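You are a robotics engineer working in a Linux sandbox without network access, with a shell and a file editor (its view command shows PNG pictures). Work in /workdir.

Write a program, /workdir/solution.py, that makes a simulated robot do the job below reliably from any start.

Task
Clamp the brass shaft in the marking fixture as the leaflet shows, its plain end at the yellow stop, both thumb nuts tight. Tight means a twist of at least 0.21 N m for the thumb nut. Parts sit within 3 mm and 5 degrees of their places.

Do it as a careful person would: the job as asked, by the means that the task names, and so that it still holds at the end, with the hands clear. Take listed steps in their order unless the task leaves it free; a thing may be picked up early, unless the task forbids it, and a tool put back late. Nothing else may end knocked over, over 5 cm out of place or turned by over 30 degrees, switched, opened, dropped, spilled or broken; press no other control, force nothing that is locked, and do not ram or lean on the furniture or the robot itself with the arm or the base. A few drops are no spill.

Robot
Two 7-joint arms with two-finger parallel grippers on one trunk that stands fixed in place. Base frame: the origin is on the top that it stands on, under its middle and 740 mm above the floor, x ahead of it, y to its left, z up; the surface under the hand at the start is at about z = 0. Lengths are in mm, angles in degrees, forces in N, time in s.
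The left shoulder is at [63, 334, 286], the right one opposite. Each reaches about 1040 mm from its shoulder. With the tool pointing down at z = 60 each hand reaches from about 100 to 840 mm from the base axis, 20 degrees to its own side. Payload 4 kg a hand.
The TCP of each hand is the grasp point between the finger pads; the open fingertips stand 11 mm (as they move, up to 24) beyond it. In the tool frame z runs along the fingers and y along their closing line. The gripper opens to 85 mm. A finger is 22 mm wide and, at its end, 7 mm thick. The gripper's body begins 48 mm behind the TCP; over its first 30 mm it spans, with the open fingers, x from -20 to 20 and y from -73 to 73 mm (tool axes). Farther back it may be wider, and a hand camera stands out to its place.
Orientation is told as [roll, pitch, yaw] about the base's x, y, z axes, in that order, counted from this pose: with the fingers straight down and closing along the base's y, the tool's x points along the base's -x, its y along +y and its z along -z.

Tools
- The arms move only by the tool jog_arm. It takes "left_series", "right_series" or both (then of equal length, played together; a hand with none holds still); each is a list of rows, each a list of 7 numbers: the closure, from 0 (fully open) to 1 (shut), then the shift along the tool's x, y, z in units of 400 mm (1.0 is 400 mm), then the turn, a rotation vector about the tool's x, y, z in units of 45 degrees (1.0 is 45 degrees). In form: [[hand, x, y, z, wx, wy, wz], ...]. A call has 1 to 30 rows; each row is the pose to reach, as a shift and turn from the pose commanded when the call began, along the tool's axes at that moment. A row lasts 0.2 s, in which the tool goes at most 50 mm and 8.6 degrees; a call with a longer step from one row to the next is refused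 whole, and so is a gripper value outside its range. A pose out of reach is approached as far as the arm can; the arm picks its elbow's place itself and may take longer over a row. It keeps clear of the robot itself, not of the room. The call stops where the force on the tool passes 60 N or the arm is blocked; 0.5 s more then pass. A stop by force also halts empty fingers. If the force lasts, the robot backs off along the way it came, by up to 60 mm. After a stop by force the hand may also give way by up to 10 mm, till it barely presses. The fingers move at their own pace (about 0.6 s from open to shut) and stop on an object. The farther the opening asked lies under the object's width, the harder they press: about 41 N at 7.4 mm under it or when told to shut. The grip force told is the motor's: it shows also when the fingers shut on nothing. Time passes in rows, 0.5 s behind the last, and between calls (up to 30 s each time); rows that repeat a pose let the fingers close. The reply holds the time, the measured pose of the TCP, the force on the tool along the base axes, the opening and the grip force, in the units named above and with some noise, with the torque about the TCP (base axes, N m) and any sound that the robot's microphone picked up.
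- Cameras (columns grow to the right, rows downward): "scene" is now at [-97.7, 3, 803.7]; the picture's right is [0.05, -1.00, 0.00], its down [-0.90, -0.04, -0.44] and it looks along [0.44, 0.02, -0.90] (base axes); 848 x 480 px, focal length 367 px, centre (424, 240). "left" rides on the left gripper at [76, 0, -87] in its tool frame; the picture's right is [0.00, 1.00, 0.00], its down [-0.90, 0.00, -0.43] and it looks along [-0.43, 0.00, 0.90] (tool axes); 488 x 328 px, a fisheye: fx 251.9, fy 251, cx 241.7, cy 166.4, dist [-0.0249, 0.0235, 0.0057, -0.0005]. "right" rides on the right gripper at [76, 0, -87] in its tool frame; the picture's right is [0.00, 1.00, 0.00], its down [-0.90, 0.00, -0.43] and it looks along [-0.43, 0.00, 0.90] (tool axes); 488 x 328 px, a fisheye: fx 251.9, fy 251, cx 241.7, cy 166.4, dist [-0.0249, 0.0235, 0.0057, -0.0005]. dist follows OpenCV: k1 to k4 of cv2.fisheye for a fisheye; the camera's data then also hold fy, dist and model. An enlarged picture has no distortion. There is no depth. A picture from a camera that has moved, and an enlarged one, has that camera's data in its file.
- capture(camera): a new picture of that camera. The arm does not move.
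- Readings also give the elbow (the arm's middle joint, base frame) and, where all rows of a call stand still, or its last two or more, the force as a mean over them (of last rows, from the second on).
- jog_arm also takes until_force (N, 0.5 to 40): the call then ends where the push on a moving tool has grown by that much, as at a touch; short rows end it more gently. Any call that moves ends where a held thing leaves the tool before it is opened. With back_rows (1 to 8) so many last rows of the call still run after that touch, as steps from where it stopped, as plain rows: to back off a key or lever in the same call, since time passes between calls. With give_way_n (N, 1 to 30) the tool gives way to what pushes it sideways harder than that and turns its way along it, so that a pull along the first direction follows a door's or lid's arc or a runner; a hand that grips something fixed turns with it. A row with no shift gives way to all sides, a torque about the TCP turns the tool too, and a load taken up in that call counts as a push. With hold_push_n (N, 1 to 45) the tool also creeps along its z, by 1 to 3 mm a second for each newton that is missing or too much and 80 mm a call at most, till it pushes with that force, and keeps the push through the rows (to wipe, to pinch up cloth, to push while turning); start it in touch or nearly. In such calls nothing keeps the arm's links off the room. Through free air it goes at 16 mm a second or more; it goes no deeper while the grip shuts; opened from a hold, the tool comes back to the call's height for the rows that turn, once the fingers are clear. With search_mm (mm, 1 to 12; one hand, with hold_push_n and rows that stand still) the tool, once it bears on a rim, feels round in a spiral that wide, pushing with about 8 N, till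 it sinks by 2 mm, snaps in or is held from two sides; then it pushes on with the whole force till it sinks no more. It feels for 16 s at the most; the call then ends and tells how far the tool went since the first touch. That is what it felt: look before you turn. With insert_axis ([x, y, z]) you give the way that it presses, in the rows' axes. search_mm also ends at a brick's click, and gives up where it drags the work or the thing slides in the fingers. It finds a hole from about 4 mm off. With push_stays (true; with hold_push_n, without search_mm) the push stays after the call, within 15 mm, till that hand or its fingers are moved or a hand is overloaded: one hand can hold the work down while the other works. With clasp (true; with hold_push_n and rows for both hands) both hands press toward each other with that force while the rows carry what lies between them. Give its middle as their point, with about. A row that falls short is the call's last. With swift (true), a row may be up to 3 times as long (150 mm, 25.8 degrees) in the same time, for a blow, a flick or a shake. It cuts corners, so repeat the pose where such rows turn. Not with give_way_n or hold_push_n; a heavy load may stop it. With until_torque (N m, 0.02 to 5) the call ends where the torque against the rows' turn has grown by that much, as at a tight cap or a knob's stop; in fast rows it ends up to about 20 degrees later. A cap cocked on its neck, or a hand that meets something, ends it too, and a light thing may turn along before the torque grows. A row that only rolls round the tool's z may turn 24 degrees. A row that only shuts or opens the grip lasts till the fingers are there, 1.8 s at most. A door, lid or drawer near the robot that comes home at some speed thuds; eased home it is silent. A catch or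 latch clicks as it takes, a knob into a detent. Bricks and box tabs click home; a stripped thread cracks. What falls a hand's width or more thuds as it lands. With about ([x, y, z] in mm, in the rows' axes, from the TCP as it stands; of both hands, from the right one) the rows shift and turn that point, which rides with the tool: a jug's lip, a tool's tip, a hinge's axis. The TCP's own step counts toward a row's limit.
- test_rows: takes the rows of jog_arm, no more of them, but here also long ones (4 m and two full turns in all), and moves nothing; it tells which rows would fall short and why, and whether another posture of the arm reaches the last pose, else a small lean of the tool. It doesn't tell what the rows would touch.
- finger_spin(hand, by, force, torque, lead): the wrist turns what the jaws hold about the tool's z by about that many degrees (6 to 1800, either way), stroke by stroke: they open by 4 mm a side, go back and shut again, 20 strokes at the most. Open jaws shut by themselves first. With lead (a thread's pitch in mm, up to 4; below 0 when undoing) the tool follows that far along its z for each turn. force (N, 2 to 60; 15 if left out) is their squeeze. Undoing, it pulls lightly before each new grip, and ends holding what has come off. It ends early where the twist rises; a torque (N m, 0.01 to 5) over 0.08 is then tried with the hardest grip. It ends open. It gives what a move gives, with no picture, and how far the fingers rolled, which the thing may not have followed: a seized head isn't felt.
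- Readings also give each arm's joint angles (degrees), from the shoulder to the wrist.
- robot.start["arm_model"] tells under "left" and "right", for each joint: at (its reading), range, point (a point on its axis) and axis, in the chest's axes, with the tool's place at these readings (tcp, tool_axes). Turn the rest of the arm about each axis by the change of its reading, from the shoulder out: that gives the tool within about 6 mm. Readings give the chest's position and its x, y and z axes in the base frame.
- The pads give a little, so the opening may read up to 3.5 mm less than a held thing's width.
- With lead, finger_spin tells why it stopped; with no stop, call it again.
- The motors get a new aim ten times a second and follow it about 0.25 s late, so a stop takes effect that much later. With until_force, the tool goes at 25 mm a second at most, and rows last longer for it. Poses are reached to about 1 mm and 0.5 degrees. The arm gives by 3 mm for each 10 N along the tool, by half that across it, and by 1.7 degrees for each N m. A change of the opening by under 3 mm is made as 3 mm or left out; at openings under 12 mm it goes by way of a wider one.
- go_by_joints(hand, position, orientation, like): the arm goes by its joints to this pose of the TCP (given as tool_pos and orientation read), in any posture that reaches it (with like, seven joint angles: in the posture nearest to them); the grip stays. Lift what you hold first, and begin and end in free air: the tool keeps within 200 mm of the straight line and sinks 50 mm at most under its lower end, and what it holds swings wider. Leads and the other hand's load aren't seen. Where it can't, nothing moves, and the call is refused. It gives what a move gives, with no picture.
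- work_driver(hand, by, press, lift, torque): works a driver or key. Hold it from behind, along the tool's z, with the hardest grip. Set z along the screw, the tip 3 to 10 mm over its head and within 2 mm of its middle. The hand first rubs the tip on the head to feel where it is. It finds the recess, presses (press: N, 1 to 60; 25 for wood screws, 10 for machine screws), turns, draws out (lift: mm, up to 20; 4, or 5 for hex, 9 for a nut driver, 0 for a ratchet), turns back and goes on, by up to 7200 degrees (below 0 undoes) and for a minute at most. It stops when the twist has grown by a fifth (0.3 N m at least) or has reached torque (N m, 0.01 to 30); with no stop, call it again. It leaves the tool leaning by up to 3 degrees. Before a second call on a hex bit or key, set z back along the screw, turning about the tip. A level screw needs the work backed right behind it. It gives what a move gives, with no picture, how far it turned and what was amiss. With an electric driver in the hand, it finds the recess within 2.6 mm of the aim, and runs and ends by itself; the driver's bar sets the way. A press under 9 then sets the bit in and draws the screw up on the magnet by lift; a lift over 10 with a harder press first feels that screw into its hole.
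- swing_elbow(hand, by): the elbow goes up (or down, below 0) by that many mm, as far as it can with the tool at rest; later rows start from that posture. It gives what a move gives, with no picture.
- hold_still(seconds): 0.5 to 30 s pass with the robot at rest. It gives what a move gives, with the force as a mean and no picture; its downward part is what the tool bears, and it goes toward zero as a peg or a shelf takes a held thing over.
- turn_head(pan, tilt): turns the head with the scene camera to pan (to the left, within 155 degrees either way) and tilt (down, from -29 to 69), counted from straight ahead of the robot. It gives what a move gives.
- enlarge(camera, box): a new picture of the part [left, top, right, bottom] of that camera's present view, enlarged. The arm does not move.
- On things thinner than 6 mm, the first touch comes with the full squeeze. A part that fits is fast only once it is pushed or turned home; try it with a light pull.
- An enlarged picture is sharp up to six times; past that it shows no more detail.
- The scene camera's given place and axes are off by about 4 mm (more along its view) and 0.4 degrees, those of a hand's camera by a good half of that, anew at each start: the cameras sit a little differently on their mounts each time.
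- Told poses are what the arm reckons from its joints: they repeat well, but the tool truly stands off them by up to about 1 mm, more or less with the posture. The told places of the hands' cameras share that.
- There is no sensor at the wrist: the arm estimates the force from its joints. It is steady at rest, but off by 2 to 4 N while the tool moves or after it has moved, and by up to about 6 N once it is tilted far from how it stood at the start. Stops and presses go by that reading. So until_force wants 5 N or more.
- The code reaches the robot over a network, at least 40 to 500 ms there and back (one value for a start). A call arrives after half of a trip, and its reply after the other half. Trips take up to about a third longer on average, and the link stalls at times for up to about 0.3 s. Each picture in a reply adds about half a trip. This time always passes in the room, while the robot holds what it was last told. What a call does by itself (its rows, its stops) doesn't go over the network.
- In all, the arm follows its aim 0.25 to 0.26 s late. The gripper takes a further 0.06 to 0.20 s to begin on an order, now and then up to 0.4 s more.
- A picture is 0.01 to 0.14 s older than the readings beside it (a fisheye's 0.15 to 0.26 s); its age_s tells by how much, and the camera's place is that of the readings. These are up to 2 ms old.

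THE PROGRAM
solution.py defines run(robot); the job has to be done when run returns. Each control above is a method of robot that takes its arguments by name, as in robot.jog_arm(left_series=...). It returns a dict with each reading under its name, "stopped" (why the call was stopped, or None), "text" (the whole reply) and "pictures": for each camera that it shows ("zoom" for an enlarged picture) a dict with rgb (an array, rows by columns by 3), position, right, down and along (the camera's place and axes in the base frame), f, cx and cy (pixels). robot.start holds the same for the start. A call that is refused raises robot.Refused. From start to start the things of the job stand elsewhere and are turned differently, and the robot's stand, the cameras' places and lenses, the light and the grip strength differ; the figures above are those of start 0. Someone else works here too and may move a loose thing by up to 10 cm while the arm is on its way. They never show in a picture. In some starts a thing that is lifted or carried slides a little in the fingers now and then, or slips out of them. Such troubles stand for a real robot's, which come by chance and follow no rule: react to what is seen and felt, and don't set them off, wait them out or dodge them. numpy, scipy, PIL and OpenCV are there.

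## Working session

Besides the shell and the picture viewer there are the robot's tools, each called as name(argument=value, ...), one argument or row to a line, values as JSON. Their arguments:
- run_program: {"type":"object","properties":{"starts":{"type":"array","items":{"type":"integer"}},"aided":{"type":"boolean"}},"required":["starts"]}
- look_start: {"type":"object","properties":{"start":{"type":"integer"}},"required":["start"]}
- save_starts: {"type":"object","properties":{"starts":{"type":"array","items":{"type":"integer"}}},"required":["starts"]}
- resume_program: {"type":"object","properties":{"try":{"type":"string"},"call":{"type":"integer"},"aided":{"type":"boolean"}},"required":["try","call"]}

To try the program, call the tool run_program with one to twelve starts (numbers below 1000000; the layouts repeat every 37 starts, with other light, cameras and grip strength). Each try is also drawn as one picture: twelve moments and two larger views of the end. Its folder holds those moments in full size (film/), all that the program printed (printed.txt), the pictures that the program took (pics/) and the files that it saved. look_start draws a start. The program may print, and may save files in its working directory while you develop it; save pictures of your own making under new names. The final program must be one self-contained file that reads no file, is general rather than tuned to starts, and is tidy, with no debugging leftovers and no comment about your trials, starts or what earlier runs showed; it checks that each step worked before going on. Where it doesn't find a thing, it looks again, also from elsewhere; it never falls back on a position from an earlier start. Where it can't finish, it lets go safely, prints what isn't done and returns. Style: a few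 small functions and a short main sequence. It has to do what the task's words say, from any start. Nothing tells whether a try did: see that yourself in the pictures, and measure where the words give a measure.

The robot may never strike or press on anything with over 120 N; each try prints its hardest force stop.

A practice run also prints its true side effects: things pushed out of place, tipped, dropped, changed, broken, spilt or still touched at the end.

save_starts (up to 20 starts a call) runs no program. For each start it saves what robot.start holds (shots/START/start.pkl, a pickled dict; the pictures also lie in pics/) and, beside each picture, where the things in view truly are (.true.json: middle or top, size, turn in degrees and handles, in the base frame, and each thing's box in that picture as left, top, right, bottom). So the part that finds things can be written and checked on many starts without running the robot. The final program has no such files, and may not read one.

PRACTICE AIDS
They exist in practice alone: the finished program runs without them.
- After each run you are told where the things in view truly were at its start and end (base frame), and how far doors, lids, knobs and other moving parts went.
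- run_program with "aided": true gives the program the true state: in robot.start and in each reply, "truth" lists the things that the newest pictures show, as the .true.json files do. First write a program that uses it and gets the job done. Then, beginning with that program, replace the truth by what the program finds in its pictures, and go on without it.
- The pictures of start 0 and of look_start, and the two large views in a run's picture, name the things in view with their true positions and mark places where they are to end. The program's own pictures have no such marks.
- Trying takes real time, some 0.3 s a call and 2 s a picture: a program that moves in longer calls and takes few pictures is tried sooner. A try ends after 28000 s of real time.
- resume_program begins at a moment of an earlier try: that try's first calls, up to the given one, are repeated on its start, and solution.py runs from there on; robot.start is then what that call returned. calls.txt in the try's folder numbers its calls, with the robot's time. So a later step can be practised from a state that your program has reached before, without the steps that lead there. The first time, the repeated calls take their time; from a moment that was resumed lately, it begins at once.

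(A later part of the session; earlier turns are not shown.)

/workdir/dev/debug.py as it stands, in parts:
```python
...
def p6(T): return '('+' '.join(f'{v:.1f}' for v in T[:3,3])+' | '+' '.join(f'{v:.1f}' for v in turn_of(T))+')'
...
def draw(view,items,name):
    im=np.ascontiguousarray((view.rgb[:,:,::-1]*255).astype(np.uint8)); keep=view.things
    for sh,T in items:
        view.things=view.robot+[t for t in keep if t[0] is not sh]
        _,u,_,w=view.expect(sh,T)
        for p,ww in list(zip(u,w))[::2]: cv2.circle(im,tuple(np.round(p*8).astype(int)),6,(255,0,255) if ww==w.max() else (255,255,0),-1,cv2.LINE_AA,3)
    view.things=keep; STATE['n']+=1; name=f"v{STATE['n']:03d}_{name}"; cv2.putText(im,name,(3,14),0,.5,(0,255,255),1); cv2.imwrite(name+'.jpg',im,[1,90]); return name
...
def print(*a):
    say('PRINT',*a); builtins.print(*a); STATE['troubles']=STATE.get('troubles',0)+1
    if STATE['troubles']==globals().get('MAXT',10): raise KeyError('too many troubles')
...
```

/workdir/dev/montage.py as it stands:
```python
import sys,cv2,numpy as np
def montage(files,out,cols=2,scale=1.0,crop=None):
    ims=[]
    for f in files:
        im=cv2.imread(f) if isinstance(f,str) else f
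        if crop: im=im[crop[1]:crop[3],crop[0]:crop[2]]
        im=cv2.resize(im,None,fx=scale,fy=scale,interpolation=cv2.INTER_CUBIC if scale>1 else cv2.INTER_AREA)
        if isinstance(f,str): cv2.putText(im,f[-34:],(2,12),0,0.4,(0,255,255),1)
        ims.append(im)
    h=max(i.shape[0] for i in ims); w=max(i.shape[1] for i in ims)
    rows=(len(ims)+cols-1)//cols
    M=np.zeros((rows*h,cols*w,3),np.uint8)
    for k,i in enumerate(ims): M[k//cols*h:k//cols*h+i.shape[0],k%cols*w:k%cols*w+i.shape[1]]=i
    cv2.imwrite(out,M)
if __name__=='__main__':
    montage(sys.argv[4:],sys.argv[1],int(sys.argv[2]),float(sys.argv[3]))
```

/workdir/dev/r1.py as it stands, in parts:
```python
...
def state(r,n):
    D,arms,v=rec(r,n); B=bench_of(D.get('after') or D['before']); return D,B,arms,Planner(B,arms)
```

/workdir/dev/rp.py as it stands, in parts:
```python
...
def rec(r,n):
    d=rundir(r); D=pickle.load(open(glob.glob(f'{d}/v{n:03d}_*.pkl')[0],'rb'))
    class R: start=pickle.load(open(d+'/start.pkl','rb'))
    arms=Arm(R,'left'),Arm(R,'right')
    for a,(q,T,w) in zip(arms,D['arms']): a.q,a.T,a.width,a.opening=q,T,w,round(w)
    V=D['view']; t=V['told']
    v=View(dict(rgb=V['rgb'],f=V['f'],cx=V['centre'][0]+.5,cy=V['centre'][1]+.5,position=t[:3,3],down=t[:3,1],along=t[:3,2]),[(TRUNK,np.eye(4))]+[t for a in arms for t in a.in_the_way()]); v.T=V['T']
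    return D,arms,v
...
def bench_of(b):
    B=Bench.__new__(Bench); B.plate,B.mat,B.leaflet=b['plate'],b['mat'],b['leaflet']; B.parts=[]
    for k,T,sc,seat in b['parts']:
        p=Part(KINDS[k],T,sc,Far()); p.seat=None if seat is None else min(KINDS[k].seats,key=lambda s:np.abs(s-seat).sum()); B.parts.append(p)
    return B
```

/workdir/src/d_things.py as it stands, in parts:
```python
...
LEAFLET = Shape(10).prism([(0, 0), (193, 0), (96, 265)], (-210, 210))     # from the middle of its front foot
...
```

run_program(
  starts=[2,5,14,25,29,24],
  aided=true,
)

```text
start 2: the program ran to its end; ended at 1721 s after 610 calls; force stops 0; side effects: none; picture: runs/027_start2/film.png
truly, at the start (base frame, mm): end stop middle [41.0, 196.0, 26.0], turned 163.0 degrees; turned brass shaft middle [275.0, -213.0, 23.0], turned -90.0 degrees; vee block middle [96.0, 223.0, 21.0], turned -25.0 degrees; heel post middle [116.0, 79.0, 27.0], turned 117.0 degrees; clamp strap middle [347.0, -156.0, 8.0], turned 25.0 degrees; thick washer middle [233.0, -140.0, 9.0], turned -102.0 degrees; vee block middle [393.0, 20.0, 21.0], turned -150.0 degrees; heel post middle [418.0, 319.0, 27.0], turned -126.0 degrees; clamp strap middle [141.0, 1.0, 8.0], turned 21.0 degrees; thick washer middle [227.0, -239.0, 9.0], turned -73.0 degrees; thumb nut middle [116.0, -195.0, 8.0], turned 82.0 degrees; thumb nut middle [141.0, -307.0, 8.0], turned -171.0 degrees; leaflet middle [561.0, 96.0, 133.0], turned -92.0 degrees
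truly, at the end (base frame, mm): end stop middle [230.0, -31.0, 33.0], turned 90.0 degrees; turned brass shaft middle [230.0, 52.0, 49.0], turned -90.0 degrees; vee block middle [230.0, 95.0, 28.0], turned -90.0 degrees; heel post middle [293.0, 95.0, 34.0], turned 116.0 degrees; clamp strap middle [262.0, -4.0, 68.0], turned -90.0 degrees; thick washer middle [259.0, 94.0, 78.0], turned -102.0 degrees; vee block middle [230.0, -5.0, 28.0], turned 90.0 degrees; heel post middle [293.0, -5.0, 34.0], turned -156.0 degrees; clamp strap middle [262.0, 94.0, 68.0], turned -90.0 degrees; thick washer middle [259.0, -5.0, 78.0], turned -135.0 degrees; thumb nut middle [259.0, -5.0, 88.0], turned 47.0 degrees; thumb nut middle [259.0, 95.0, 88.0], turned -40.0 degrees
Trying again: the right arm did not arrive (None).
Trying again: the right arm did not arrive (None).
Trying again: no way was found to bring the thumb nut to its place.
The shaft is clamped and both thumb nuts are tight.

start 5: the program ran to its end; ended at 858 s after 384 calls; force stops 0; side effects: none; picture: runs/027_start5/film.png
truly, at the start (base frame, mm): end stop middle [204.0, 79.0, 26.0], turned 146.0 degrees; turned brass shaft middle [275.0, -313.0, 23.0], turned -90.0 degrees; vee block middle [140.0, 37.0, 21.0], turned 52.0 degrees; heel post middle [160.0, 139.0, 9.0], turned 93.0 degrees; clamp strap middle [108.0, -487.0, 8.0], turned 4.0 degrees; thick washer middle [207.0, -255.0, 9.0], turned -88.0 degrees; vee block middle [356.0, 40.0, 21.0], turned 167.0 degrees; heel post middle [347.0, 336.0, 27.0], turned -135.0 degrees; clamp strap middle [383.0, -358.0, 8.0], turned 158.0 degrees; thick washer middle [222.0, -331.0, 9.0], turned -100.0 degrees; thumb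 nut middle [141.0, -344.0, 8.0], turned 31.0 degrees; thumb nut middle [213.0, -441.0, 8.0], turned -16.0 degrees; leaflet middle [510.0, -63.0, 133.0], turned -85.0 degrees
truly, at the end (base frame, mm): end stop middle [230.0, -130.0, 33.0], turned 90.0 degrees; turned brass shaft middle [275.0, -313.0, 23.0], turned -90.0 degrees; vee block middle [230.0, -105.0, 28.0], turned 90.0 degrees; heel post middle [293.0, -105.0, 34.0], turned 48.0 degrees; clamp strap middle [108.0, -487.0, 8.0], turned 4.0 degrees; thick washer middle [207.0, -255.0, 9.0], turned -88.0 degrees; vee block middle [230.0, -5.0, 28.0], turned -90.0 degrees; heel post middle [374.0, 274.0, 9.0], turned -161.0 degrees; clamp strap middle [383.0, -358.0, 8.0], turned 158.0 degrees; thick washer middle [222.0, -331.0, 9.0], turned -100.0 degrees; thumb nut middle [141.0, -344.0, 8.0], turned 31.0 degrees; thumb nut middle [213.0, -441.0, 8.0], turned -16.0 degrees; leaflet middle [603.0, 209.0, 133.0], turned -90.0 degrees
Trying again: the left arm did not arrive (stopped in row 6 (left hand): the held thing left the tool; the commanded pose is now the measured one).
Trying again: the left arm did not arrive (None).
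Trying again: the left arm did not arrive (None).
Trying again: no way was found to bring the heel post to its place.
Trying again: no way was found to bring the heel post to its place.
Trying again: no way was found to bring the heel post to its place.
Trying again: no way was found to bring the heel post to its place.
Trying again: no way was found to bring the heel post to its place.
Trying again: no way was found to bring the heel post to its place.
Trying again: no way was found to bring the heel post to its place.
CRASH {trouble}.")
    ~~~~~^^^^^^^^^^^^^^^^^^^^^^^^^^^^^
  File "solution.py", line 1633, in print
    if STATE['troubles']==globals().get('MAXT',10): raise KeyError('too many troubles')
                                                    ^^^^^^^^^^^^^^^^^^^^^^^^^^^^^^^^^^^
KeyError: 'too many troubles'

start 14: the program ran to its end; ended at 1499 s after 629 calls; force stops 0; side effects: none; picture: runs/027_start14/film.png
truly, at the start (base frame, mm): end stop middle [223.0, 90.0, 28.0], turned -90.0 degrees; turned brass shaft middle [353.0, -434.0, 18.0], turned -145.0 degrees; vee block middle [428.0, 103.0, 21.0], turned 86.0 degrees; heel post middle [126.0, -30.0, 27.0], turned -64.0 degrees; clamp strap middle [149.0, -323.0, 8.0], turned 0.0 degrees; thick washer middle [255.0, -381.0, 18.0], turned -90.0 degrees; vee block middle [356.0, 211.0, 21.0], turned -145.0 degrees; heel post middle [411.0, -207.0, 27.0], turned 142.0 degrees; clamp strap middle [415.0, -520.0, 8.0], turned -89.0 degrees; thick washer middle [251.0, -419.0, 9.0], turned -92.0 degrees; thumb nut middle [201.0, -526.0, 8.0], turned -114.0 degrees; thumb nut middle [293.0, -606.0, 8.0], turned 153.0 degrees; leaflet middle [577.0, -196.0, 133.0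], turned -100.0 degrees
truly, at the end (base frame, mm): end stop middle [280.0, -281.0, 33.0], turned 90.0 degrees; turned brass shaft middle [280.0, -198.0, 49.0], turned -90.0 degrees; vee block middle [280.0, -255.0, 28.0], turned 90.0 degrees; heel post middle [343.0, -155.0, 34.0], turned -50.0 degrees; clamp strap middle [312.0, -155.0, 68.0], turned -90.0 degrees; thick washer middle [309.0, -255.0, 78.0], turned -75.0 degrees; vee block middle [280.0, -155.0, 28.0], turned -90.0 degrees; heel post middle [343.0, -255.0, 34.0], turned 173.0 degrees; clamp strap middle [311.0, -255.0, 68.0], turned -90.0 degrees; thick washer middle [308.0, -155.0, 78.0], turned -90.0 degrees; thumb nut middle [309.0, -155.0, 88.0], turned -53.0 degrees; thumb nut middle [309.0, -255.0, 88.0], turned 116.0 degrees
Trying again: the left arm did not arrive (stopped in row 5 (left hand): the held thing left the tool; the commanded pose is now the measured one).
Trying again: it found no way there; nothing moved.
Trying again: the washer has shifted too far in the fingers.
Trying again: it found no way there; nothing moved.
The shaft is clamped and both thumb nuts are tight.

start 25: the program did not end by itself; ended at 491 s after 238 calls; force stops 0; side effects: none; picture: runs/027_start25/film.png
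truly, at the start (base frame, mm): end stop middle [213.0, 21.0, 10.0], turned 86.0 degrees; turned brass shaft middle [325.0, -463.0, 23.0], turned -90.0 degrees; vee block middle [197.0, 169.0, 21.0], turned 79.0 degrees; heel post middle [428.0, -38.0, 27.0], turned 158.0 degrees; clamp strap middle [125.0, -438.0, 8.0], turned -125.0 degrees; thick washer middle [277.0, -384.0, 9.0], turned -78.0 degrees; vee block middle [414.0, -357.0, 21.0], turned -38.0 degrees; heel post middle [293.0, -280.0, 34.0], turned 174.0 degrees; clamp strap middle [419.0, -465.0, 8.0], turned 57.0 degrees; thick washer middle [272.0, -458.0, 9.0], turned -95.0 degrees; thumb nut middle [159.0, -403.0, 8.0], turned 87.0 degrees; thumb nut middle [180.0, -571.0, 8.0], turned -37.0 degrees; leaflet middle [598.0, -309.0, 133.0], turned -92.0 degrees
truly, at the end (base frame, mm): end stop middle [549.0, 89.0, 20.0], turned 160.0 degrees; turned brass shaft middle [325.0, -463.0, 23.0], turned -90.0 degrees; vee block middle [197.0, 169.0, 21.0], turned 79.0 degrees; heel post middle [428.0, -38.0, 27.0], turned 158.0 degrees; clamp strap middle [125.0, -438.0, 8.0], turned -125.0 degrees; thick washer middle [277.0, -384.0, 9.0], turned -78.0 degrees; vee block middle [414.0, -357.0, 21.0], turned -38.0 degrees; heel post middle [139.0, -240.0, 27.0], turned -68.0 degrees; clamp strap middle [419.0, -465.0, 8.0], turned 57.0 degrees; thick washer middle [272.0, -458.0, 9.0], turned -95.0 degrees; thumb nut middle [159.0, -403.0, 8.0], turned 87.0 degrees; thumb nut middle [180.0, -571.0, 8.0], turned -37.0 degrees
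Trying again: the left arm did not arrive (stopped in row 8 (left hand): the held thing left the tool; the commanded pose is now the measured one).
Trying again: the right arm did not arrive (stopped in row 8 (right hand): the held thing left the tool; the commanded pose is now the measured one).

start 29: the program ran to its end; ended at 1694 s after 694 calls; force stops 0; side effects: none; picture: runs/027_start29/film.png
truly, at the start (base frame, mm): end stop middle [155.0, -131.0, 26.0], turned -19.0 degrees; turned brass shaft middle [325.0, -463.0, 23.0], turned -90.0 degrees; vee block middle [413.0, -138.0, 21.0], turned 30.0 degrees; heel post middle [198.0, -23.0, 27.0], turned 136.0 degrees; clamp strap middle [413.0, -518.0, 8.0], turned -55.0 degrees; thick washer middle [282.0, -393.0, 9.0], turned -95.0 degrees; vee block middle [421.0, -260.0, 21.0], turned 96.0 degrees; heel post middle [460.0, 44.0, 27.0], turned -143.0 degrees; clamp strap middle [170.0, -583.0, 8.0], turned 104.0 degrees; thick washer middle [277.0, -479.0, 9.0], turned -66.0 degrees; thumb nut middle [156.0, -499.0, 8.0], turned -150.0 degrees; thumb nut middle [180.0, -516.0, 8.0], turned -170.0 degrees; leaflet middle [589.0, -203.0, 133.0], turned -89.0 degrees
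truly, at the end (base frame, mm): end stop middle [280.0, -281.0, 33.0], turned -90.0 degrees; turned brass shaft middle [280.0, -197.0, 49.0], turned -90.0 degrees; vee block middle [280.0, -155.0, 28.0], turned 90.0 degrees; heel post middle [343.0, -255.0, 34.0], turned 136.0 degrees; clamp strap middle [312.0, -254.0, 68.0], turned -90.0 degrees; thick washer middle [309.0, -156.0, 78.0], turned -93.0 degrees; vee block middle [280.0, -255.0, 28.0], turned -90.0 degrees; heel post middle [342.0, -155.0, 34.0], turned -145.0 degrees; clamp strap middle [311.0, -155.0, 68.0], turned -90.0 degrees; thick washer middle [309.0, -255.0, 78.0], turned -69.0 degrees; thumb nut middle [309.0, -155.0, 88.0], turned -64.0 degrees; thumb nut middle [309.0, -255.0, 88.0], turned -171.0 degrees
Trying again: the thumb nut could not be made out.
Trying again: the thumb nut could not be made out.
The shaft is clamped and both thumb nuts are tight.

start 24: the program ran to its end; ended at 2067 s after 940 calls; force stops 0; side effects: none; picture: runs/027_start24/film.png
truly, at the start (base frame, mm): end stop middle [153.0, -149.0, 10.0], turned -57.0 degrees; turned brass shaft middle [229.0, -290.0, 12.0], turned -176.0 degrees; vee block middle [390.0, 26.0, 21.0], turned -68.0 degrees; heel post middle [352.0, 217.0, 27.0], turned 10.0 degrees; clamp strap middle [124.0, -580.0, 8.0], turned -39.0 degrees; thick washer middle [245.0, -344.0, 9.0], turned -81.0 degrees; vee block middle [383.0, -207.0, 21.0], turned 115.0 degrees; heel post middle [396.0, -138.0, 27.0], turned -144.0 degrees; clamp strap middle [433.0, -530.0, 8.0], turned 72.0 degrees; thick washer middle [197.0, -405.0, 9.0], turned -84.0 degrees; thumb nut middle [121.0, -418.0, 8.0],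 turned 143.0 degrees; thumb nut middle [157.0, -486.0, 14.0], turned 85.0 degrees; leaflet middle [541.0, -229.0, 133.0], turned -87.0 degrees
truly, at the end (base frame, mm): end stop middle [230.0, -231.0, 33.0], turned 90.0 degrees; turned brass shaft middle [230.0, -148.0, 49.0], turned -90.0 degrees; vee block middle [230.0, -205.0, 28.0], turned -90.0 degrees; heel post middle [293.0, -105.0, 34.0], turned -49.0 degrees; clamp strap middle [261.0, -105.0, 68.0], turned -90.0 degrees; thick washer middle [258.0, -205.0, 78.0], turned -88.0 degrees; vee block middle [230.0, -105.0, 28.0], turned 90.0 degrees; heel post middle [293.0, -205.0, 34.0], turned -47.0 degrees; clamp strap middle [262.0, -205.0, 68.0], turned -89.0 degrees; thick washer middle [259.0, -105.0, 78.0], turned -89.0 degrees; thumb nut middle [259.0, -105.0, 88.0], turned -146.0 degrees; thumb nut middle [259.0, -205.0, 88.0], turned 144.0 degrees
Trying again: the heel post is not in the fingers as it was taken.
Trying again: the heel post is not in the fingers as it was taken.
Trying again: no way was found to bring the washer to its place.
Trying again: no way was found to bring the washer to its place.
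Trying again: the right arm did not arrive (stopped in row 4 (right hand): the held thing left the tool; the commanded pose is now the measured one).
Trying again: the left arm did not arrive (stopped in row 4 (left hand): the held thing left the tool; the commanded pose is now the measured one).
Trying again: the right arm did not arrive (stopped in row 15 (right hand): the held thing left the tool; the commanded pose is now the measured one).
The shaft is clamped and both thumb nuts are tight.
```

```bash
cd /workdir; ls runs/027_start25 | head -20; tail -25 runs/027_start25/log.txt | cut -c1-260; cat runs/027_start25/printed.txt | tail; tail -3 runs/027_start25/calls.txt | cut -c1-200; grep -h 'end real' runs/027_*/log.txt
```

```text
calls.txt
film
film.png
log.txt
pics
printed.txt
solution.py
start.pkl
state_c84.pkl
v001_spot.jpg
v001_spot.pkl
v002_spot.jpg
v002_spot.pkl
v003_spot.jpg
v003_spot.pkl
v004_spot.jpg
v004_spot.pkl
v005_spot.jpg
v005_spot.pkl
v006_spot.jpg
[399s c186] plan stop(178.3 -193.2 9.8 T92 s1.13) ASIDE left w40 c6.4 L2/0 TRUE[-0.3  1.2  0.2]T90
[408s c189] v035_spot stop(177.8 -193.3 10.7 T90 s1.04) lack []
[408s c189] plan stop(177.8 -193.3 10.7 T90 s1.04) ASIDE left w40 c6.4 L0/0 TRUE[ 0.2  1.3 -0.7]T90
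[412s c190] settle 1 [ 0.1 -0.3  0.2] 0.3
[416s c192] touch left -0.2 moved [-0.2 -0.1 -5.5] dF [-0.9  0.1  0.1]
[417s c193]   grip 56 -> 32 w 40.1 moved [ 0.1 -0.2  1.1] dF [0.5 0.7 2.4]
[420s c196] v036_hold slip (0.1 -0.8 0.1 | 0.0 0.1 -0.0) a0.80 w40.1 plate (0.0 0.0 0.0 | 0.0 0.0 0.0) stop(177.4 -194.5 54.9 T90 s1.04) ASIDE left w40 c6.4 L0/0 TRUE[-0.4  0.5 -0.9]T90
[420s c196] took w 40.1
[426s c199] v037_hold slip (0.2 -0.4 0.5 | 0.1 0.0 0.1) a0.84 w40.1 plate (0.0 0.0 0.0 | 0.0 0.0 0.0) stop(481.7 198.4 39.3 T90 s1.04) ASIDE left w40 c6.4 L0/0 TRUE[ 0.3  0.6 -0.3]T90
[431s c201] touch left 1.3 moved [  0.2  -0.9 -16.6] dF [-0.2 -0.4  0.7]
[435s c205] v038_spot stop(480.5 199.7 10.3 T90 s1.07) lack []
[435s c205] confirm stop(480.5 199.7 10.3 T90 s1.07) loose (0.6 -1.6 -0.3 | -0.0 -0.1 0.0) TRUE[-0.5  1.3 -0.3]T90
[435s c205] plan stop(480.5 199.7 10.3 T90 s1.07) seat right w40 c6.1 L45/45 TRUE[-0.5  1.3 -0.3]T90
[449s c209] go_by_joints stopped: None |  [162.3, 558.1, 329.6] [161.7, -557.8, 330.3]
[462s c214] v039_spot stop(480.7 201.4 9.5 T90 s0.98) lack []
[462s c214] plan stop(480.7 201.4 9.5 T90 s0.98) seat right w40 c5.3 L45/45 TRUE[-0.7 -0.4  0.5]T90
[466s c217] v040_spot stop(480.3 201.7 10.1 T90 s0.94) lack []
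[466s c217] plan stop(480.3 201.7 10.1 T90 s0.94) seat right w40 c5.2 L45/45 TRUE[-0.3 -0.7 -0.1]T90
[468s c218] settle 1 [ 0.1 -0.   0.3] 0.3
[471s c220] touch left 0.6 moved [ 0.1  0.2 -4.5] dF [-0.1 -1.  -0.4]
[473s c221]   grip 56 -> 32 w 40.1 moved [0.1 0.  0. ] dF [-0.1  0.1  0.1]
[476s c224] v041_hold slip (-0.3 -0.6 1.9 | -0.1 -0.0 0.4) a0.86 w40.1 plate (0.0 0.0 0.0 | 0.0 0.0 0.0) stop(480.4 202.3 52.6 T90 s0.94) seat right w40 c3.0 L45/45 TRUE[-0.4 -1.3  1.4]T90
[476s c224] took w 40.1
[479s c225] jog_arm stopped: stopped in row 8 (right hand): the held thing left the tool; the commanded pose is now the measured one | heard: thud [162.4, 558.0, 329.5] [517.8, 4.4, 161.1]
[479s c225] PRINT Trying again: the right arm did not arrive (stopped in row 8 (right hand): the held thing left the tool; the commanded pose is now the measured one).
Trying again: the left arm did not arrive (stopped in row 8 (left hand): the held thing left the tool; the commanded pose is now the measured one).
Trying again: the right arm did not arrive (stopped in row 8 (right hand): the held thing left the tool; the commanded pose is now the measured one).
236 491.1 s enlarge
237 491.2 s enlarge
238 491.4 s enlarge
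[1499s c629] end real 1982
[1720s c610] end real 2197
[2067s c940] end real 2766
[1694s c694] end real 2236
[858s c384] end real 1129
```

```bash
dmesg 2>/dev/null | grep -i -E 'oom|killed' | tail -5; free -m; ps aux --sort=-rss | head -5 | cut -c1-200; cd /workdir; grep -v '^ ' runs/027_start25/log.txt | sed -E 's/plate \(0.0 0.0 0.0 \| 0.0 0.0 0.0\) //; s/ lack \[\]//' | grep -v settle | cut -c1-230 | sed -n 1,75p
```

```text
               total        used        free      shared  buff/cache   available
Mem:            3984         364        3026          13         824        3619
Swap:              0           0           0
USER       PID %CPU %MEM    VSZ   RSS TTY      STAT START   TIME COMMAND
root         1  0.4  0.3  66372 13888 ?        S<Ll 09:11   2:23 /process_api --firecracker-init --addr 0.0.0.0:2024 --max-ws-buffer-size 32768 --block-local-connections --log-vsock-port 5002 --contro
agent     8719  0.0  0.1   7112  4236 ?        R    18:39   0:00 ps aux --sort=-rss
agent      444  0.0  0.0   6172  3700 ?        Ss   09:11   0:00 bash /dev/fd/3
[4s c3] go_by_joints stopped: None |  [543.3, -8.6, 330.3] [417.7, -504.7, 353.8]
[11s c7] cal right mount (0.6 -0.6 1.4 | -0.0 0.0 0.0)
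[22s c10] go_by_joints stopped: None |  [162.5, 558.9, 328.8] [161.2, -558.3, 329.2]
[25s c13] cal left mount (-1.5 -1.3 1.5 | 0.0 0.0 0.0)
[41s c23] go_by_joints stopped: None |  [162.4, 558.9, 328.7] [326.7, -202.0, 145.8]
[42s c25] plate (306.3 -203.8 18.6 | -0.0 0.0 -0.1)
[50s c27] go_by_joints stopped: None |  [162.4, 558.9, 328.7] [162.6, -559.6, 329.7]
[50s c34] v001_spot stop(214.4 16.5 10.4 T90 s1.07) post(430.3 -43.2 27.3 T0 s0.94) block(198.7 165.5 20.8 T0 s0.93) block(415.7 -364.3 20.8 T0 s0.90) washer(272.4 -465.8 9.1 T0 s0.84) post(288.5 -282.5 45.3 T0 s0.83) strap(418.9 
[68s c36] v002_spot  lack ['strap', 'thumb nut']
[70s c38] v003_spot nut(159.2 -403.3 8.1 T0 s0.78) nut(180.3 -571.7 8.1 T0 s0.73) strap(125.8 -438.6 9.3 T6 s0.63)
[84s c41] v004_spot shaft(326.6 -463.7 25.9 T90 s0.79) washer(278.1 -384.4 9.1 T0 s0.58) lack ['washer']
[97s c45] v005_spot  lack ['washer']
[101s c48] v006_spot  lack ['washer']
[108s c52] v007_spot  lack ['washer']
[114s c54] go_by_joints stopped: None |  [245.5, 206.7, 256.3] [162.0, -559.3, 329.8]
[115s c56] v008_spot  lack ['washer']
[124s c58] go_by_joints stopped: None |  [161.7, 558.0, 330.3] [162.0, -559.3, 329.9]
[132s c62] v009_spot  lack ['washer']
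[139s c66] v010_spot  lack ['vee block', 'washer']
[146s c69] v011_spot washer(279.9 -383.4 9.0 T0 s0.86) nut(157.5 -404.2 8.1 T180 s0.55) lack ['vee block', 'thumb nut']
[156s c71] go_by_joints stopped: None |  [161.5, 558.0, 330.3] [202.7, -430.7, 119.4]
[157s c73] v012_spot strap(126.5 -438.1 8.0 T0 s0.98) nut(160.4 -403.0 8.2 T0 s0.96) lack ['vee block']
[168s c75] go_by_joints stopped: None |  [161.6, 558.0, 330.3] [245.8, -206.8, 256.4]
[169s c77] v013_spot washer(279.2 -382.9 9.1 T0 s0.68) lack ['vee block', 'washer']
[175s c80] v014_spot washer(272.7 -458.9 9.0 T0 s0.77) lack ['vee block']
[183s c82] go_by_joints stopped: None |  [161.5, 558.0, 330.3] [213.2, -574.2, 257.0]
[184s c84] v015_spot nut(180.4 -571.4 8.1 T0 s0.76) washer(272.5 -458.0 9.0 T0 s0.63) lack ['vee block']
[184s c84] FILL end stop
[184s c84] plan stop(214.4 16.5 10.4 T90 s1.07) ASIDE left w40 c0.8 L30/60 TRUE[-1.4  4.5 -0.4]T90
[192s c87] go_by_joints stopped: None |  [161.5, 558.0, 330.3] [161.4, -558.0, 330.1]
[201s c91] v016_spot stop(213.0 21.4 10.5 T90 s0.95) lack ['vee block']
[201s c91] plan stop(213.0 21.4 10.5 T90 s0.95) ASIDE left w40 c-0.2 L30/60 TRUE[-0.  -0.4 -0.5]T90
[208s c94] v017_spot stop(213.3 21.2 10.5 T90 s0.99) lack ['vee block']
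[208s c94] plan stop(213.3 21.2 10.5 T90 s0.99) ASIDE left w40 c-0.2 L30/60 TRUE[-0.3 -0.2 -0.5]T90
[214s c96] touch left 0.1 moved [-0.2 -0.6 -6.2] dF [0.4 0.4 0.3]
[215s c97]   grip 56 -> 32 w 40.1 moved [-0.1  0.   0.1] dF [-0.1  0.1  0. ]
[218s c100] v018_hold slip (0.1 0.3 0.0 | 0.1 0.0 -0.1) a0.93 w40.1 stop(213.3 21.5 55.4 T90 s0.99) ASIDE left w40 c-0.2 L30/60 TRUE[-0.3  0.5 -0.4]T90
[218s c100] took w 40.1
[225s c103] v019_hold slip (0.1 -0.4 3.8 | -0.1 3.1 0.1) a1.02 w40.1 stop(138.2 -122.2 53.0 T4 s0.99) ASIDE left w40 c-0.2 L27/63 TRUE[ 0.8  1.2 -1. ]T3
[230s c105] touch left 3.3 moved [ -0.1  -0.1 -14.4] dF [-0.4 -0.1  1.7]
[233s c109] v020_spot stop(140.2 -120.5 25.8 T0 s0.83) lack ['vee block']
[233s c109] confirm stop(140.2 -120.5 25.8 T0 s0.83) loose (-0.4 0.3 0.0 | -0.0 0.0 -0.8) TRUE[0.8 0.5 0.2]T0
[233s c109] plan post(288.5 -282.5 45.3 T0 s0.83) ASIDE left w18 c3.0 L0/0 TRUE[  4.5   2.5 -11.3]T0
[252s c113] v021_spot post(295.1 -278.8 33.0 T3 s0.75) washer(278.7 -384.7 10.0 T0 s0.71) lack ['vee block']
[252s c113] plan post(295.1 -278.8 33.0 T3 s0.75) ASIDE left w18 c2.3 L3/0 TRUE[-2.1 -1.2  1. ]T0
[264s c116] v022_spot post(293.6 -280.8 35.5 T0 s0.88) lack ['vee block']
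[264s c116] plan post(293.6 -280.8 35.5 T0 s0.88) ASIDE left w18 c2.2 L0/0 TRUE[-0.6  0.8 -1.5]T0
[273s c122] touch left 0.2 moved [-1.  -0.2 -5.5] dF [0.9 0.2 0.4]
[274s c123]   grip 34 -> 10 w 18.1 moved [0.1 0.4 0.1] dF [-1.7  0.8 -1.4]
[277s c126] v023_hold slip (0.5 -1.1 0.9 | -0.0 -0.1 -0.0) a0.90 w18.1 plate (0.2 -0.3 0.1 | 0.0 0.0 -0.1) post(294.0 -281.7 79.6 T0 s0.88) ASIDE left w18 c2.2 L0/0 TRUE[-1.   0.7 -0.6]T1
[277s c126] took w 18.1
[284s c129] v024_hold slip (0.7 1.2 -0.1 | -0.1 -0.1 0.0) a1.03 w18.1 post(140.6 -241.2 58.5 T0 s0.88) ASIDE left w18 c2.2 L0/0 TRUE[-0.6  0.2 -0.5]T1
[288s c131] touch left 2.2 moved [  0.2  -0.6 -15.5] dF [0.5 0.7 3.1]
[292s c135] v025_spot post(139.7 -239.9 28.6 T0 s1.02) lack ['vee block']
[292s c135] confirm post(139.7 -239.9 28.6 T0 s1.02) loose (0.3 -0.1 0.0 | -0.0 -0.0 0.5) TRUE[-0.7 -0.1 -1.6]T0
[292s c135] plan stop(140.2 -120.5 25.8 T0 s0.83) seat left w40 c3.0 L8/8 TRUE[0.8 0.5 0.2]T0
[300s c139] v026_spot stop(141.7 -120.0 26.3 T0 s0.97) post(139.4 -240.9 28.2 T0 s0.85) lack ['vee block']
[300s c139] plan stop(141.7 -120.0 26.3 T0 s0.97) seat left w40 c1.8 L7/8 TRUE[-0.7  0.  -0.3]T0
[310s c142] v027_spot stop(141.4 -120.1 26.7 T0 s0.93) lack ['vee block']
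[310s c142] plan stop(141.4 -120.1 26.7 T0 s0.93) seat left w40 c1.8 L8/8 TRUE[-0.4  0.1 -0.7]T0
[320s c148] touch left 0.0 moved [ 0.  -0.4 -6.3] dF [ 0.8  0.7 -0.9]
[321s c149]   grip 56 -> 32 w 40.1 moved [ 0.  -0.2  0. ] dF [ 0.  -0.4 -0.2]
[324s c152] v028_hold slip (-0.4 0.3 0.3 | 0.1 0.1 -0.0) a0.95 w40.1 stop(141.3 -119.2 70.9 T0 s0.93) seat left w40 c2.0 L8/8 TRUE[-0.3 -0.8 -0.9]T0
[324s c152] took w 40.1
[327s c153] jog_arm stopped: stopped in row 8 (left hand): the held thing left the tool; the commanded pose is now the measured one |  [281.1, -282.5, 90.9] [161.4, -557.8, 329.3]
[327s c153] PRINT Trying again: the left arm did not arrive (stopped in row 8 (left hand): the held thing left the tool; the commanded pose is now the measured one).
[343s c160] go_by_joints stopped: None |  [161.9, 558.6, 329.7] [161.4, -557.8, 329.2]
[344s c168] v029_spot stop(177.8 -194.4 11.5 T90 s1.09) post(429.4 -39.6 28.6 T0 s0.96) block(198.2 168.6 22.1 T0 s0.92) block(415.1 -360.4 22.1 T0 s0.91) lack ['washer']
[353s c170] v030_spot  lack ['washer']
[356s c172] v031_spot washer(271.3 -461.1 14.6 T24 s0.48) lack ['washer']
[369s c176] v032_spot stop(178.5 -192.3 10.3 T90 s1.01) post(141.4 -240.0 28.5 T0 s0.98) lack ['washer']
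[378s c179] v033_spot shaft(325.1 -463.8 25.0 T90 s0.77) washer(272.0 -459.1 10.4 T0 s0.68) washer(277.4 -385.6 10.4 T0 s0.64)
[378s c179] plan stop(178.5 -192.3 10.3 T90 s1.01) ASIDE left w40 c7.6 L0/0 TRUE[-0.5  0.3 -0.3]T90
[399s c186] v034_spot stop(178.3 -193.2 9.8 T92 s1.13) post(138.9 -241.1 28.6 T0 s0.80)
[399s c186] plan stop(178.3 -193.2 9.8 T92 s1.13) ASIDE left w40 c6.4 L2/0 TRUE[-0.3  1.2  0.2]T90
```

```bash
cd /workdir; dev/lg 027_start5 'FILL heel post' 200 250 | tail -n +14 | head -70
```

```text
c167 PRINT Trying again: the left arm did not arrive (stopped in row 6 (left hand): the held thing left the tool; the commanded pose is now the measured one).
c173 go_by_joints stopped: None | [161.1, 558.8, 330.2] [162.4, -558.2, 330.3]
c181 v027_spot post(375.9 274.2 10.2 T90 s0.83)
c183 v028_spot 
c185 v029_spot 
c189 v030_spot strap(385.1 -358.3 10.2 T0 s0.99) shaft(275.0 -311.0 26.7 T90 s0.77) nut(214.4 -437.8 11.0 T0 s0.73) washer(209.3 -256.2 9.9 T0 s0.66) washer(246.9 -403.2 13.9 T22 s0.64) washer(224.4 -332.7 9.9 T0 s0.63)
c192 v031_spot post(373.6 271.4 6.6 T90 s0.78)
c195 v032_spot washer(223.5 -331.5 10.0 T0 s0.78) nut(215.3 -442.6 9.0 T0 s0.77) washer(135.3 -672.5 3.9 T0 s0.70)
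c200 v033_spot 
c200 plan post(160.6 136.5 10.1 T90 s0.88) seat left w18 c9.4 L53/38 TRUE[-0.6 2.5 -1.1]T90
c207 v034_spot washer(407.1 -63.8 10.4 T18 s1.01) washer(397.9 37.2 10.3 T18 s0.98) washer(396.3 63.0 10.2 T19 s0.97) post(159.5 139.9 8.7 T90 s0.71)
c207 plan post(159.5 139.9 8.7 T90 s0.71) seat left w18 c9.0 L52/38 TRUE[ 0.5 -0.9 0.3]T90
c210 v035_spot post(156.9 140.3 10.2 T90 s0.76)
c210 plan post(156.9 140.3 10.2 T90 s0.76) seat left w18 c8.5 L52/38 TRUE[ 3.1 -1.3 -1.2]T90
c213 touch left -0.2 moved [ 0.1 0.2 -6.4] dF [-1.1 -1.5 -1.6]
c214 grip 34 -> 10 w 17.7 moved [0.1 0.1 0.1] dF [0.2 0.1 0.4]
c217 v036_hold slip (-0.6 1.2 3.1 | 0 0.2 0.1) a0.59 w17.7 post(159.3 141.7 53.7 T90 s0.76) seat left w18 c4.4 L37/37 TRUE[ 1.7 -1.7 -0.7]T90
c217 took w 17.7
c219 PRINT Trying again: the left arm did not arrive (None).
c226 touch left 48.4 moved [ 0.3 -1. -44.3] dF [ 0.9 -0.8 2.1]
c232 go_by_joints stopped: None | [162.7, 557.9, 329.7] [161.8, -557.8, 330.1]
c240 v037_spot post(522.7 -298.5 28.1 T0 s0.94) post(376.0 274.2 10.3 T90 s0.82) lack ['washer']
c242 v038_spot lack ['washer']
c244 v039_spot washer(206.6 -347.3 14.4 T26 s0.39) lack ['washer']
c247 v040_spot post(519.6 -299.6 28.2 T0 s0.93) lack ['washer']
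c251 v041_spot post(374.4 270.6 6.4 T90 s0.88) lack ['washer']
c254 v042_spot washer(221.3 -332.3 9.8 T0 s1.00) washer(206.7 -256.1 9.9 T0 s0.94) shaft(274.2 -314.4 24.2 T90 s0.89) nut(140.8 -345.2 8.9 T0 s0.52) lack ['thumb nut']
c258 v043_spot lack ['thumb nut']
c261 v044_spot shaft(277.7 -314.0 24.2 T90 s0.76) washer(209.4 -256.7 9.9 T0 s0.71) lack ['thumb nut']
c263 go_by_joints stopped: None | [162.7, 557.8, 329.6] [158.0, -557.6, 328.3]
c266 v045_spot nut(561.9 413.1 15.3 T90 s0.58) lack ['thumb nut']
c269 v046_spot lack ['thumb nut']
c270 PRINT Trying again: the left arm did not arrive (None).
c274 plan post(519.6 -299.6 28.2 T0 s0.93) seat right w18 c2.3 L7/8 TRUE[ 1.4 0.6 -1.2]T0
c279 v047_spot post(520.0 -297.8 28.1 T0 s0.92) lack ['thumb nut']
c279 plan post(520.0 -297.8 28.1 T0 s0.92) seat right w18 c1.3 L7/8 TRUE[ 1. -1.2 -1.1]T0
c282 v048_spot post(520.4 -298.1 28.1 T0 s0.97) lack ['thumb nut']
c282 plan post(520.4 -298.1 28.1 T0 s0.97) seat right w18 c1.3 L8/8 TRUE[ 0.6 -0.9 -1.1]T0
c288 touch left 1.0 moved [-0.4 -0.5 -4.6] dF [ 0.1 -0.1 -0.5]
c289 grip 34 -> 10 w 18.0 moved [0. 0. 0.1] dF [-0.3 0. -0.2]
c292 v049_hold slip (0.4 -0.3 -0.1 | -0.3 0 0.1) a0.97 w18.0 post(520.5 -298.4 72.7 T0 s0.97) seat right w18 c2.0 L8/8 TRUE[ 0.5 -0.6 -0.7]T0
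c292 took w 18.0
c296 v050_hold slip (0.1 1.0 0 | -0.1 0.1 0.1) a0.77 w18.0 plate (-2.8 0.7 -0.3 | 0 0 0.1) post(294.1 -107.6 80.2 T0 s0.97) seat right w18 c0.5 L8/8 TRUE[ 0.9 0.6 -1.2]T0
c299 v051_hold slip (0.1 0 0 | -0.1 0.1 0) a0.90 w18.0 plate (0.5 0.1 0.1 | 0 0 0) post(291.2 -105.4 49.3 T0 s0.97) seat right w18 c0.5 L8/8 TRUE[ 0.8 0.4 -1.3]T0
c304 touch left 1.1 moved [ -0.9 -0.2 -15.3] dF [-2.1 -0.3 3.2]
c308 v052_spot post(291.4 -106.3 35.9 T0 s0.66) lack ['thumb nut']
c308 confirm post(291.4 -106.3 35.9 T0 s0.66) SEATED TRUE[ 1.6 1.3 -1.9]T0
c308 FILL heel post
c308 PRINT Trying again: no way was found to bring the heel post to its place.
c312 PRINT Trying again: no way was found to bring the heel post to its place.
c325 v053_spot nut(140.7 -344.8 8.7 T0 s0.94) post(372.8 272.8 10.0 T90 s0.81)
c327 v054_spot 
c329 v055_spot strap(104.6 -484.7 4.7 T7 s0.73)
c334 v056_spot post(374.6 270.3 6.3 T90 s0.90)
c334 PRINT Trying again: no way was found to bring the heel post to its place.
c338 PRINT Trying again: no way was found to bring the heel post to its place.
c351 v057_spot nut(140.7 -344.8 8.7 T0 s0.95) post(372.8 272.8 10.0 T90 s0.83)
c353 v058_spot 
c355 v059_spot 
c359 v060_spot post(374.5 270.2 6.5 T90 s0.90)
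c359 PRINT Trying again: no way was found to bring the heel post to its place.
c363 PRINT Trying again: no way was found to bring the heel post to its place.
c376 v061_spot post(372.8 272.8 10.0 T90 s0.83)
c378 v062_spot 
c380 v063_spot 
c382 go_by_joints stopped: None | [363.3, 267.2, 132.5] [162.0, -558.3, 331.1]
c384 v064_spot post(374.2 272.6 8.0 T90 s0.92)
c384 PRINT Trying again: no way was found to bring the heel post to its place.
c384 Traceback (most recent call last):
<run_path>.Trouble: no way was found to bring the heel post to its place
```

View /workdir/runs/027_start5/film.png

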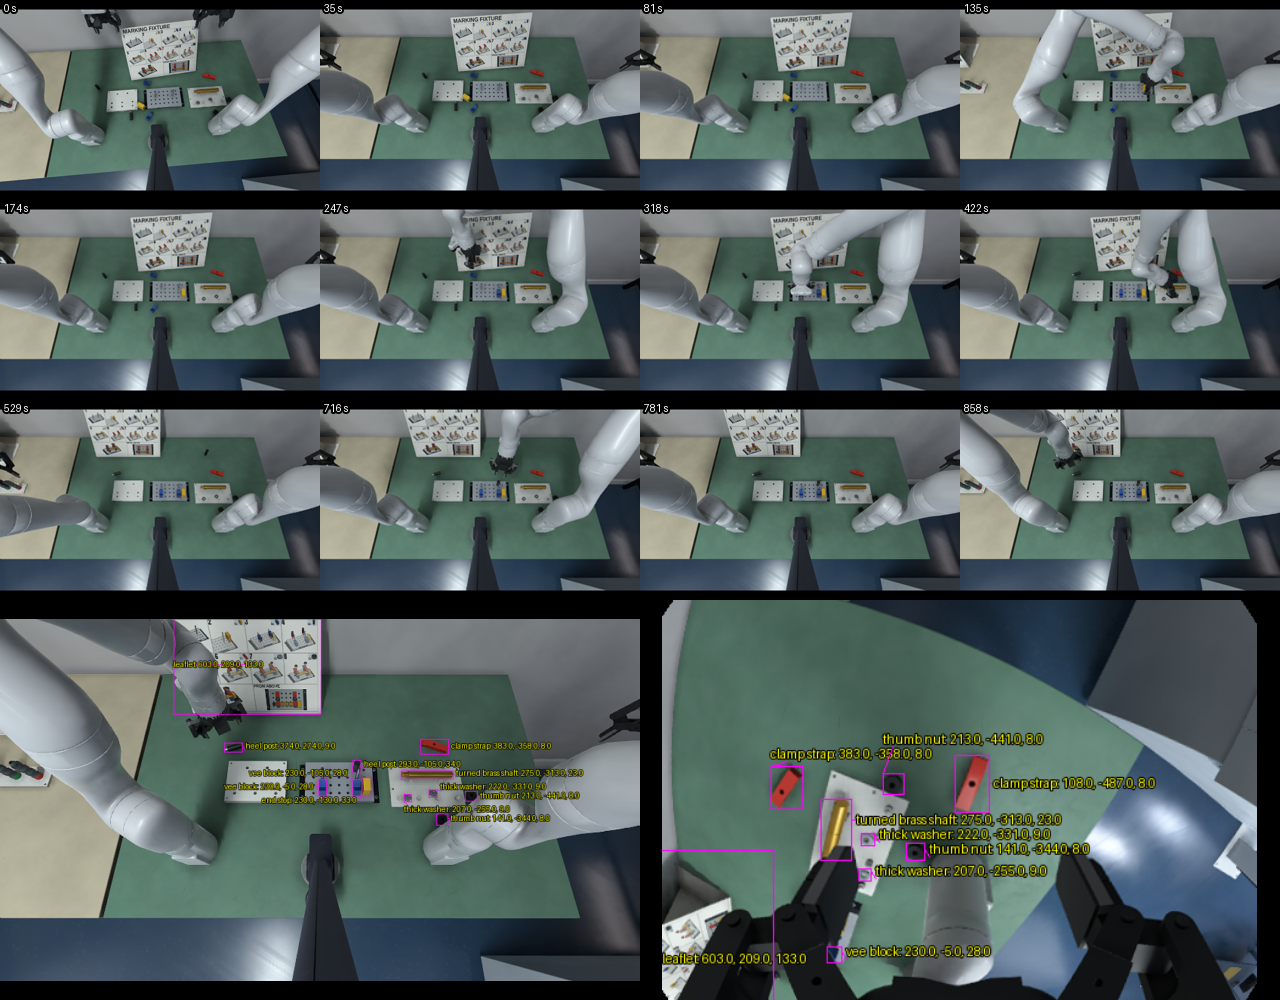

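```bash
cd /workdir; sed -n 196,232p runs/027_start5/calls.txt | cut -c1-220; grep -E ' c2(0[0-9]|1[0-9]|2[0-9]|3[0-2])\]' runs/027_start5/log.txt | cut -c1-250; ls runs/027_start5/film
```

```text
196 436.9 s jog_arm
197 440.1 s jog_arm
198 442.4 s swing_elbow
199 443.6 s hold_still
200 443.9 s enlarge
201 446.2 s jog_arm
202 451.2 s jog_arm
203 458.3 s jog_arm
204 461.5 s jog_arm
205 464.0 s swing_elbow
206 465.3 s hold_still
207 465.5 s enlarge
208 472.4 s jog_arm
209 473.7 s hold_still
210 474.0 s enlarge
211 477.5 s jog_arm
212 479.9 s jog_arm
213 481.4 s jog_arm
214 482.6 s jog_arm
215 484.2 s jog_arm
216 485.4 s hold_still
217 485.7 s enlarge
218 494.0 s jog_arm
219 501.3 s jog_arm
220 502.5 s hold_still
221 503.5 s jog_arm
222 504.8 s hold_still
223 505.7 s jog_arm
224 508.9 s jog_arm
225 510.8 s swing_elbow
226 514.5 s jog_arm
227 515.6 s jog_arm
228 518.0 s jog_arm
229 524.9 s jog_arm
230 528.7 s jog_arm
231 530.2 s swing_elbow
232 536.4 s go_by_joints
[444s c200] v033_spot  lack []
[444s c200] plan post(160.6 136.5 10.1 T90 s0.88) seat left w18 c9.4 L53/38 TRUE[-0.6  2.5 -1.1]T90
[465s c207] v034_spot washer(407.1 -63.8 10.4 T18 s1.01) washer(397.9 37.2 10.3 T18 s0.98) washer(396.3 63.0 10.2 T19 s0.97) post(159.5 139.9 8.7 T90 s0.71) lack []
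[465s c207] plan post(159.5 139.9 8.7 T90 s0.71) seat left w18 c9.0 L52/38 TRUE[ 0.5 -0.9  0.3]T90
[474s c210] v035_spot post(156.9 140.3 10.2 T90 s0.76) lack []
[474s c210] plan post(156.9 140.3 10.2 T90 s0.76) seat left w18 c8.5 L52/38 TRUE[ 3.1 -1.3 -1.2]T90
[478s c211] settle 1 [-0.3 -0.1 -0.4] 0.3
[481s c213] touch left -0.2 moved [ 0.1  0.2 -6.4] dF [-1.1 -1.5 -1.6]
[483s c214]   grip 34 -> 10 w 17.7 moved [0.1 0.1 0.1] dF [0.2 0.1 0.4]
[485s c217] v036_hold slip (-0.6 1.2 3.1 | -0.0 0.2 0.1) a0.59 w17.7 plate (0.0 0.0 0.0 | 0.0 0.0 0.0) post(159.3 141.7 53.7 T90 s0.76) seat left w18 c4.4 L37/37 TRUE[ 1.7 -1.7 -0.7]T90
[485s c217] took w 17.7
[501s c219] PRINT Trying again: the left arm did not arrive (None).
[514s c226] touch left 48.4 moved [  0.3  -1.  -44.3] dF [ 0.9 -0.8  2.1]
[536s c232] go_by_joints stopped: None |  [162.7, 557.9, 329.7] [161.8, -557.8, 330.1]
00_0s.png
01_35s.png
02_81s.png
03_135s.png
04_174s.png
05_247s.png
06_318s.png
07_422s.png
08_529s.png
09_716s.png
10_781s.png
11_858s.png
```

```bash
cd /workdir; dev/py - <<'E'
from r1 import *
for n in (33,34,35,36,37):
    D,B,arms,P=state('027_start5',n)
    print(n,'leaflet',p6(B.leaflet),[ (a.q,p6(a.T)) for a in arms[:1]], [t['centre'] for t in D['truth'] if 'leaf' in t['name']])
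for n in (1,27):
    D,B,arms,P=state('027_start5',n)
    print(n,'leaflet',p6(B.leaflet), [t['centre'] for t in D['truth'] if 'leaf' in t['name']])
E
dev/py dev/montage.py /tmp/a.png 3 0.8 runs/027_start5/v034*.jpg runs/027_start5/v035*.jpg runs/027_start5/v036*.jpg
```

```text
33 leaflet (411.0 15.3 -0.0 | 0.0 -0.0 5.3) [(array([-65.5,  -7.9,   0.6, 109.4,   0.2,  78.6,   0.4]), '(161.1 558.7 330.1 | -151.2 -97.6 0.2)')] []
34 leaflet (411.0 15.3 -0.0 | 0.0 -0.0 5.3) [(array([ -44.7,  -33.3, -165.8,  139.4,   44.5,   51.7,   13.9]), '(132.5 135.1 138.0 | -3.4 127.7 1.4)')] [[510.0, -63.0, 133.0]]
35 leaflet (411.0 15.3 -0.0 | 0.0 -0.0 5.3) [(array([ -35.5,  -49.2, -155. ,  140.6,   43.8,   33.8,   10.9]), '(131.6 139.0 71.6 | -2.1 127.7 0.9)')] [[510.0, -63.0, 133.0]]
36 leaflet (411.0 15.3 -0.0 | 0.0 -0.0 5.3) [(array([ -35. ,  -49.3, -154.4,  139.6,   40.8,   34.7,   13.7]), '(128.9 139.1 72.6 | -2.7 127.4 1.6)')] [[510.0, -63.0, 133.0]]
37 leaflet (443.1 153.5 -0.0 | -0.0 -0.0 25.4) [(array([-68. ,  -7.8,  -1.8, 109.5,  -0.1,  78.4,   0.2]), '(162.7 557.9 329.6 | -150.9 -98.0 0.3)')] []
1 leaflet (418.2 -74.0 0.0 | 0.0 0.0 5.3) []
27 leaflet (411.0 15.3 -0.0 | 0.0 -0.0 5.3) []
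```

View /tmp/a.png

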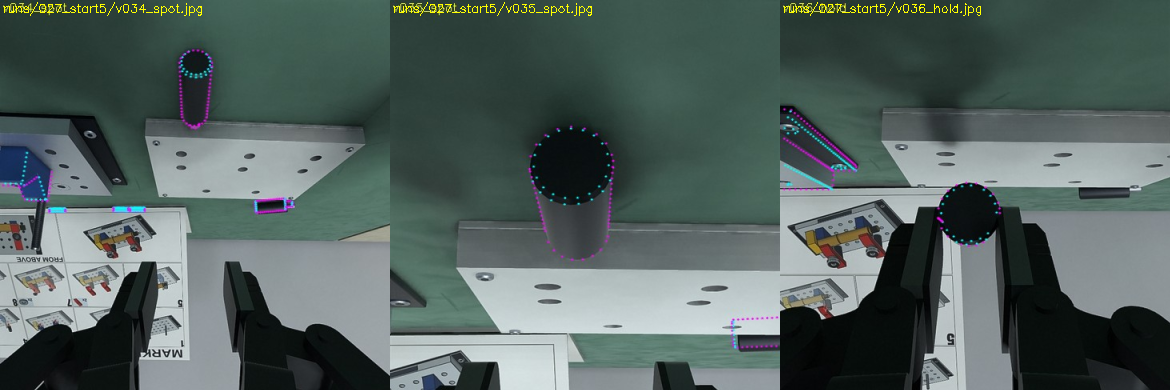

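```bash
cd /workdir; dev/py - <<'E'
from r1 import *
ims=[]
for n in (1,27,37,53):
    D,arms,v=rec('027_start5',n); B=bench_of(D['after'])
    v.things=[]
    im=draw(v,[(LEAFLET,B.leaflet)]); ims.append(cv2.resize(im[:600],None,fx=.5,fy=.5,interpolation=cv2.INTER_AREA))
cv2.imwrite('/tmp/a.png',np.vstack(ims))
E
```

```text
(no output)
```

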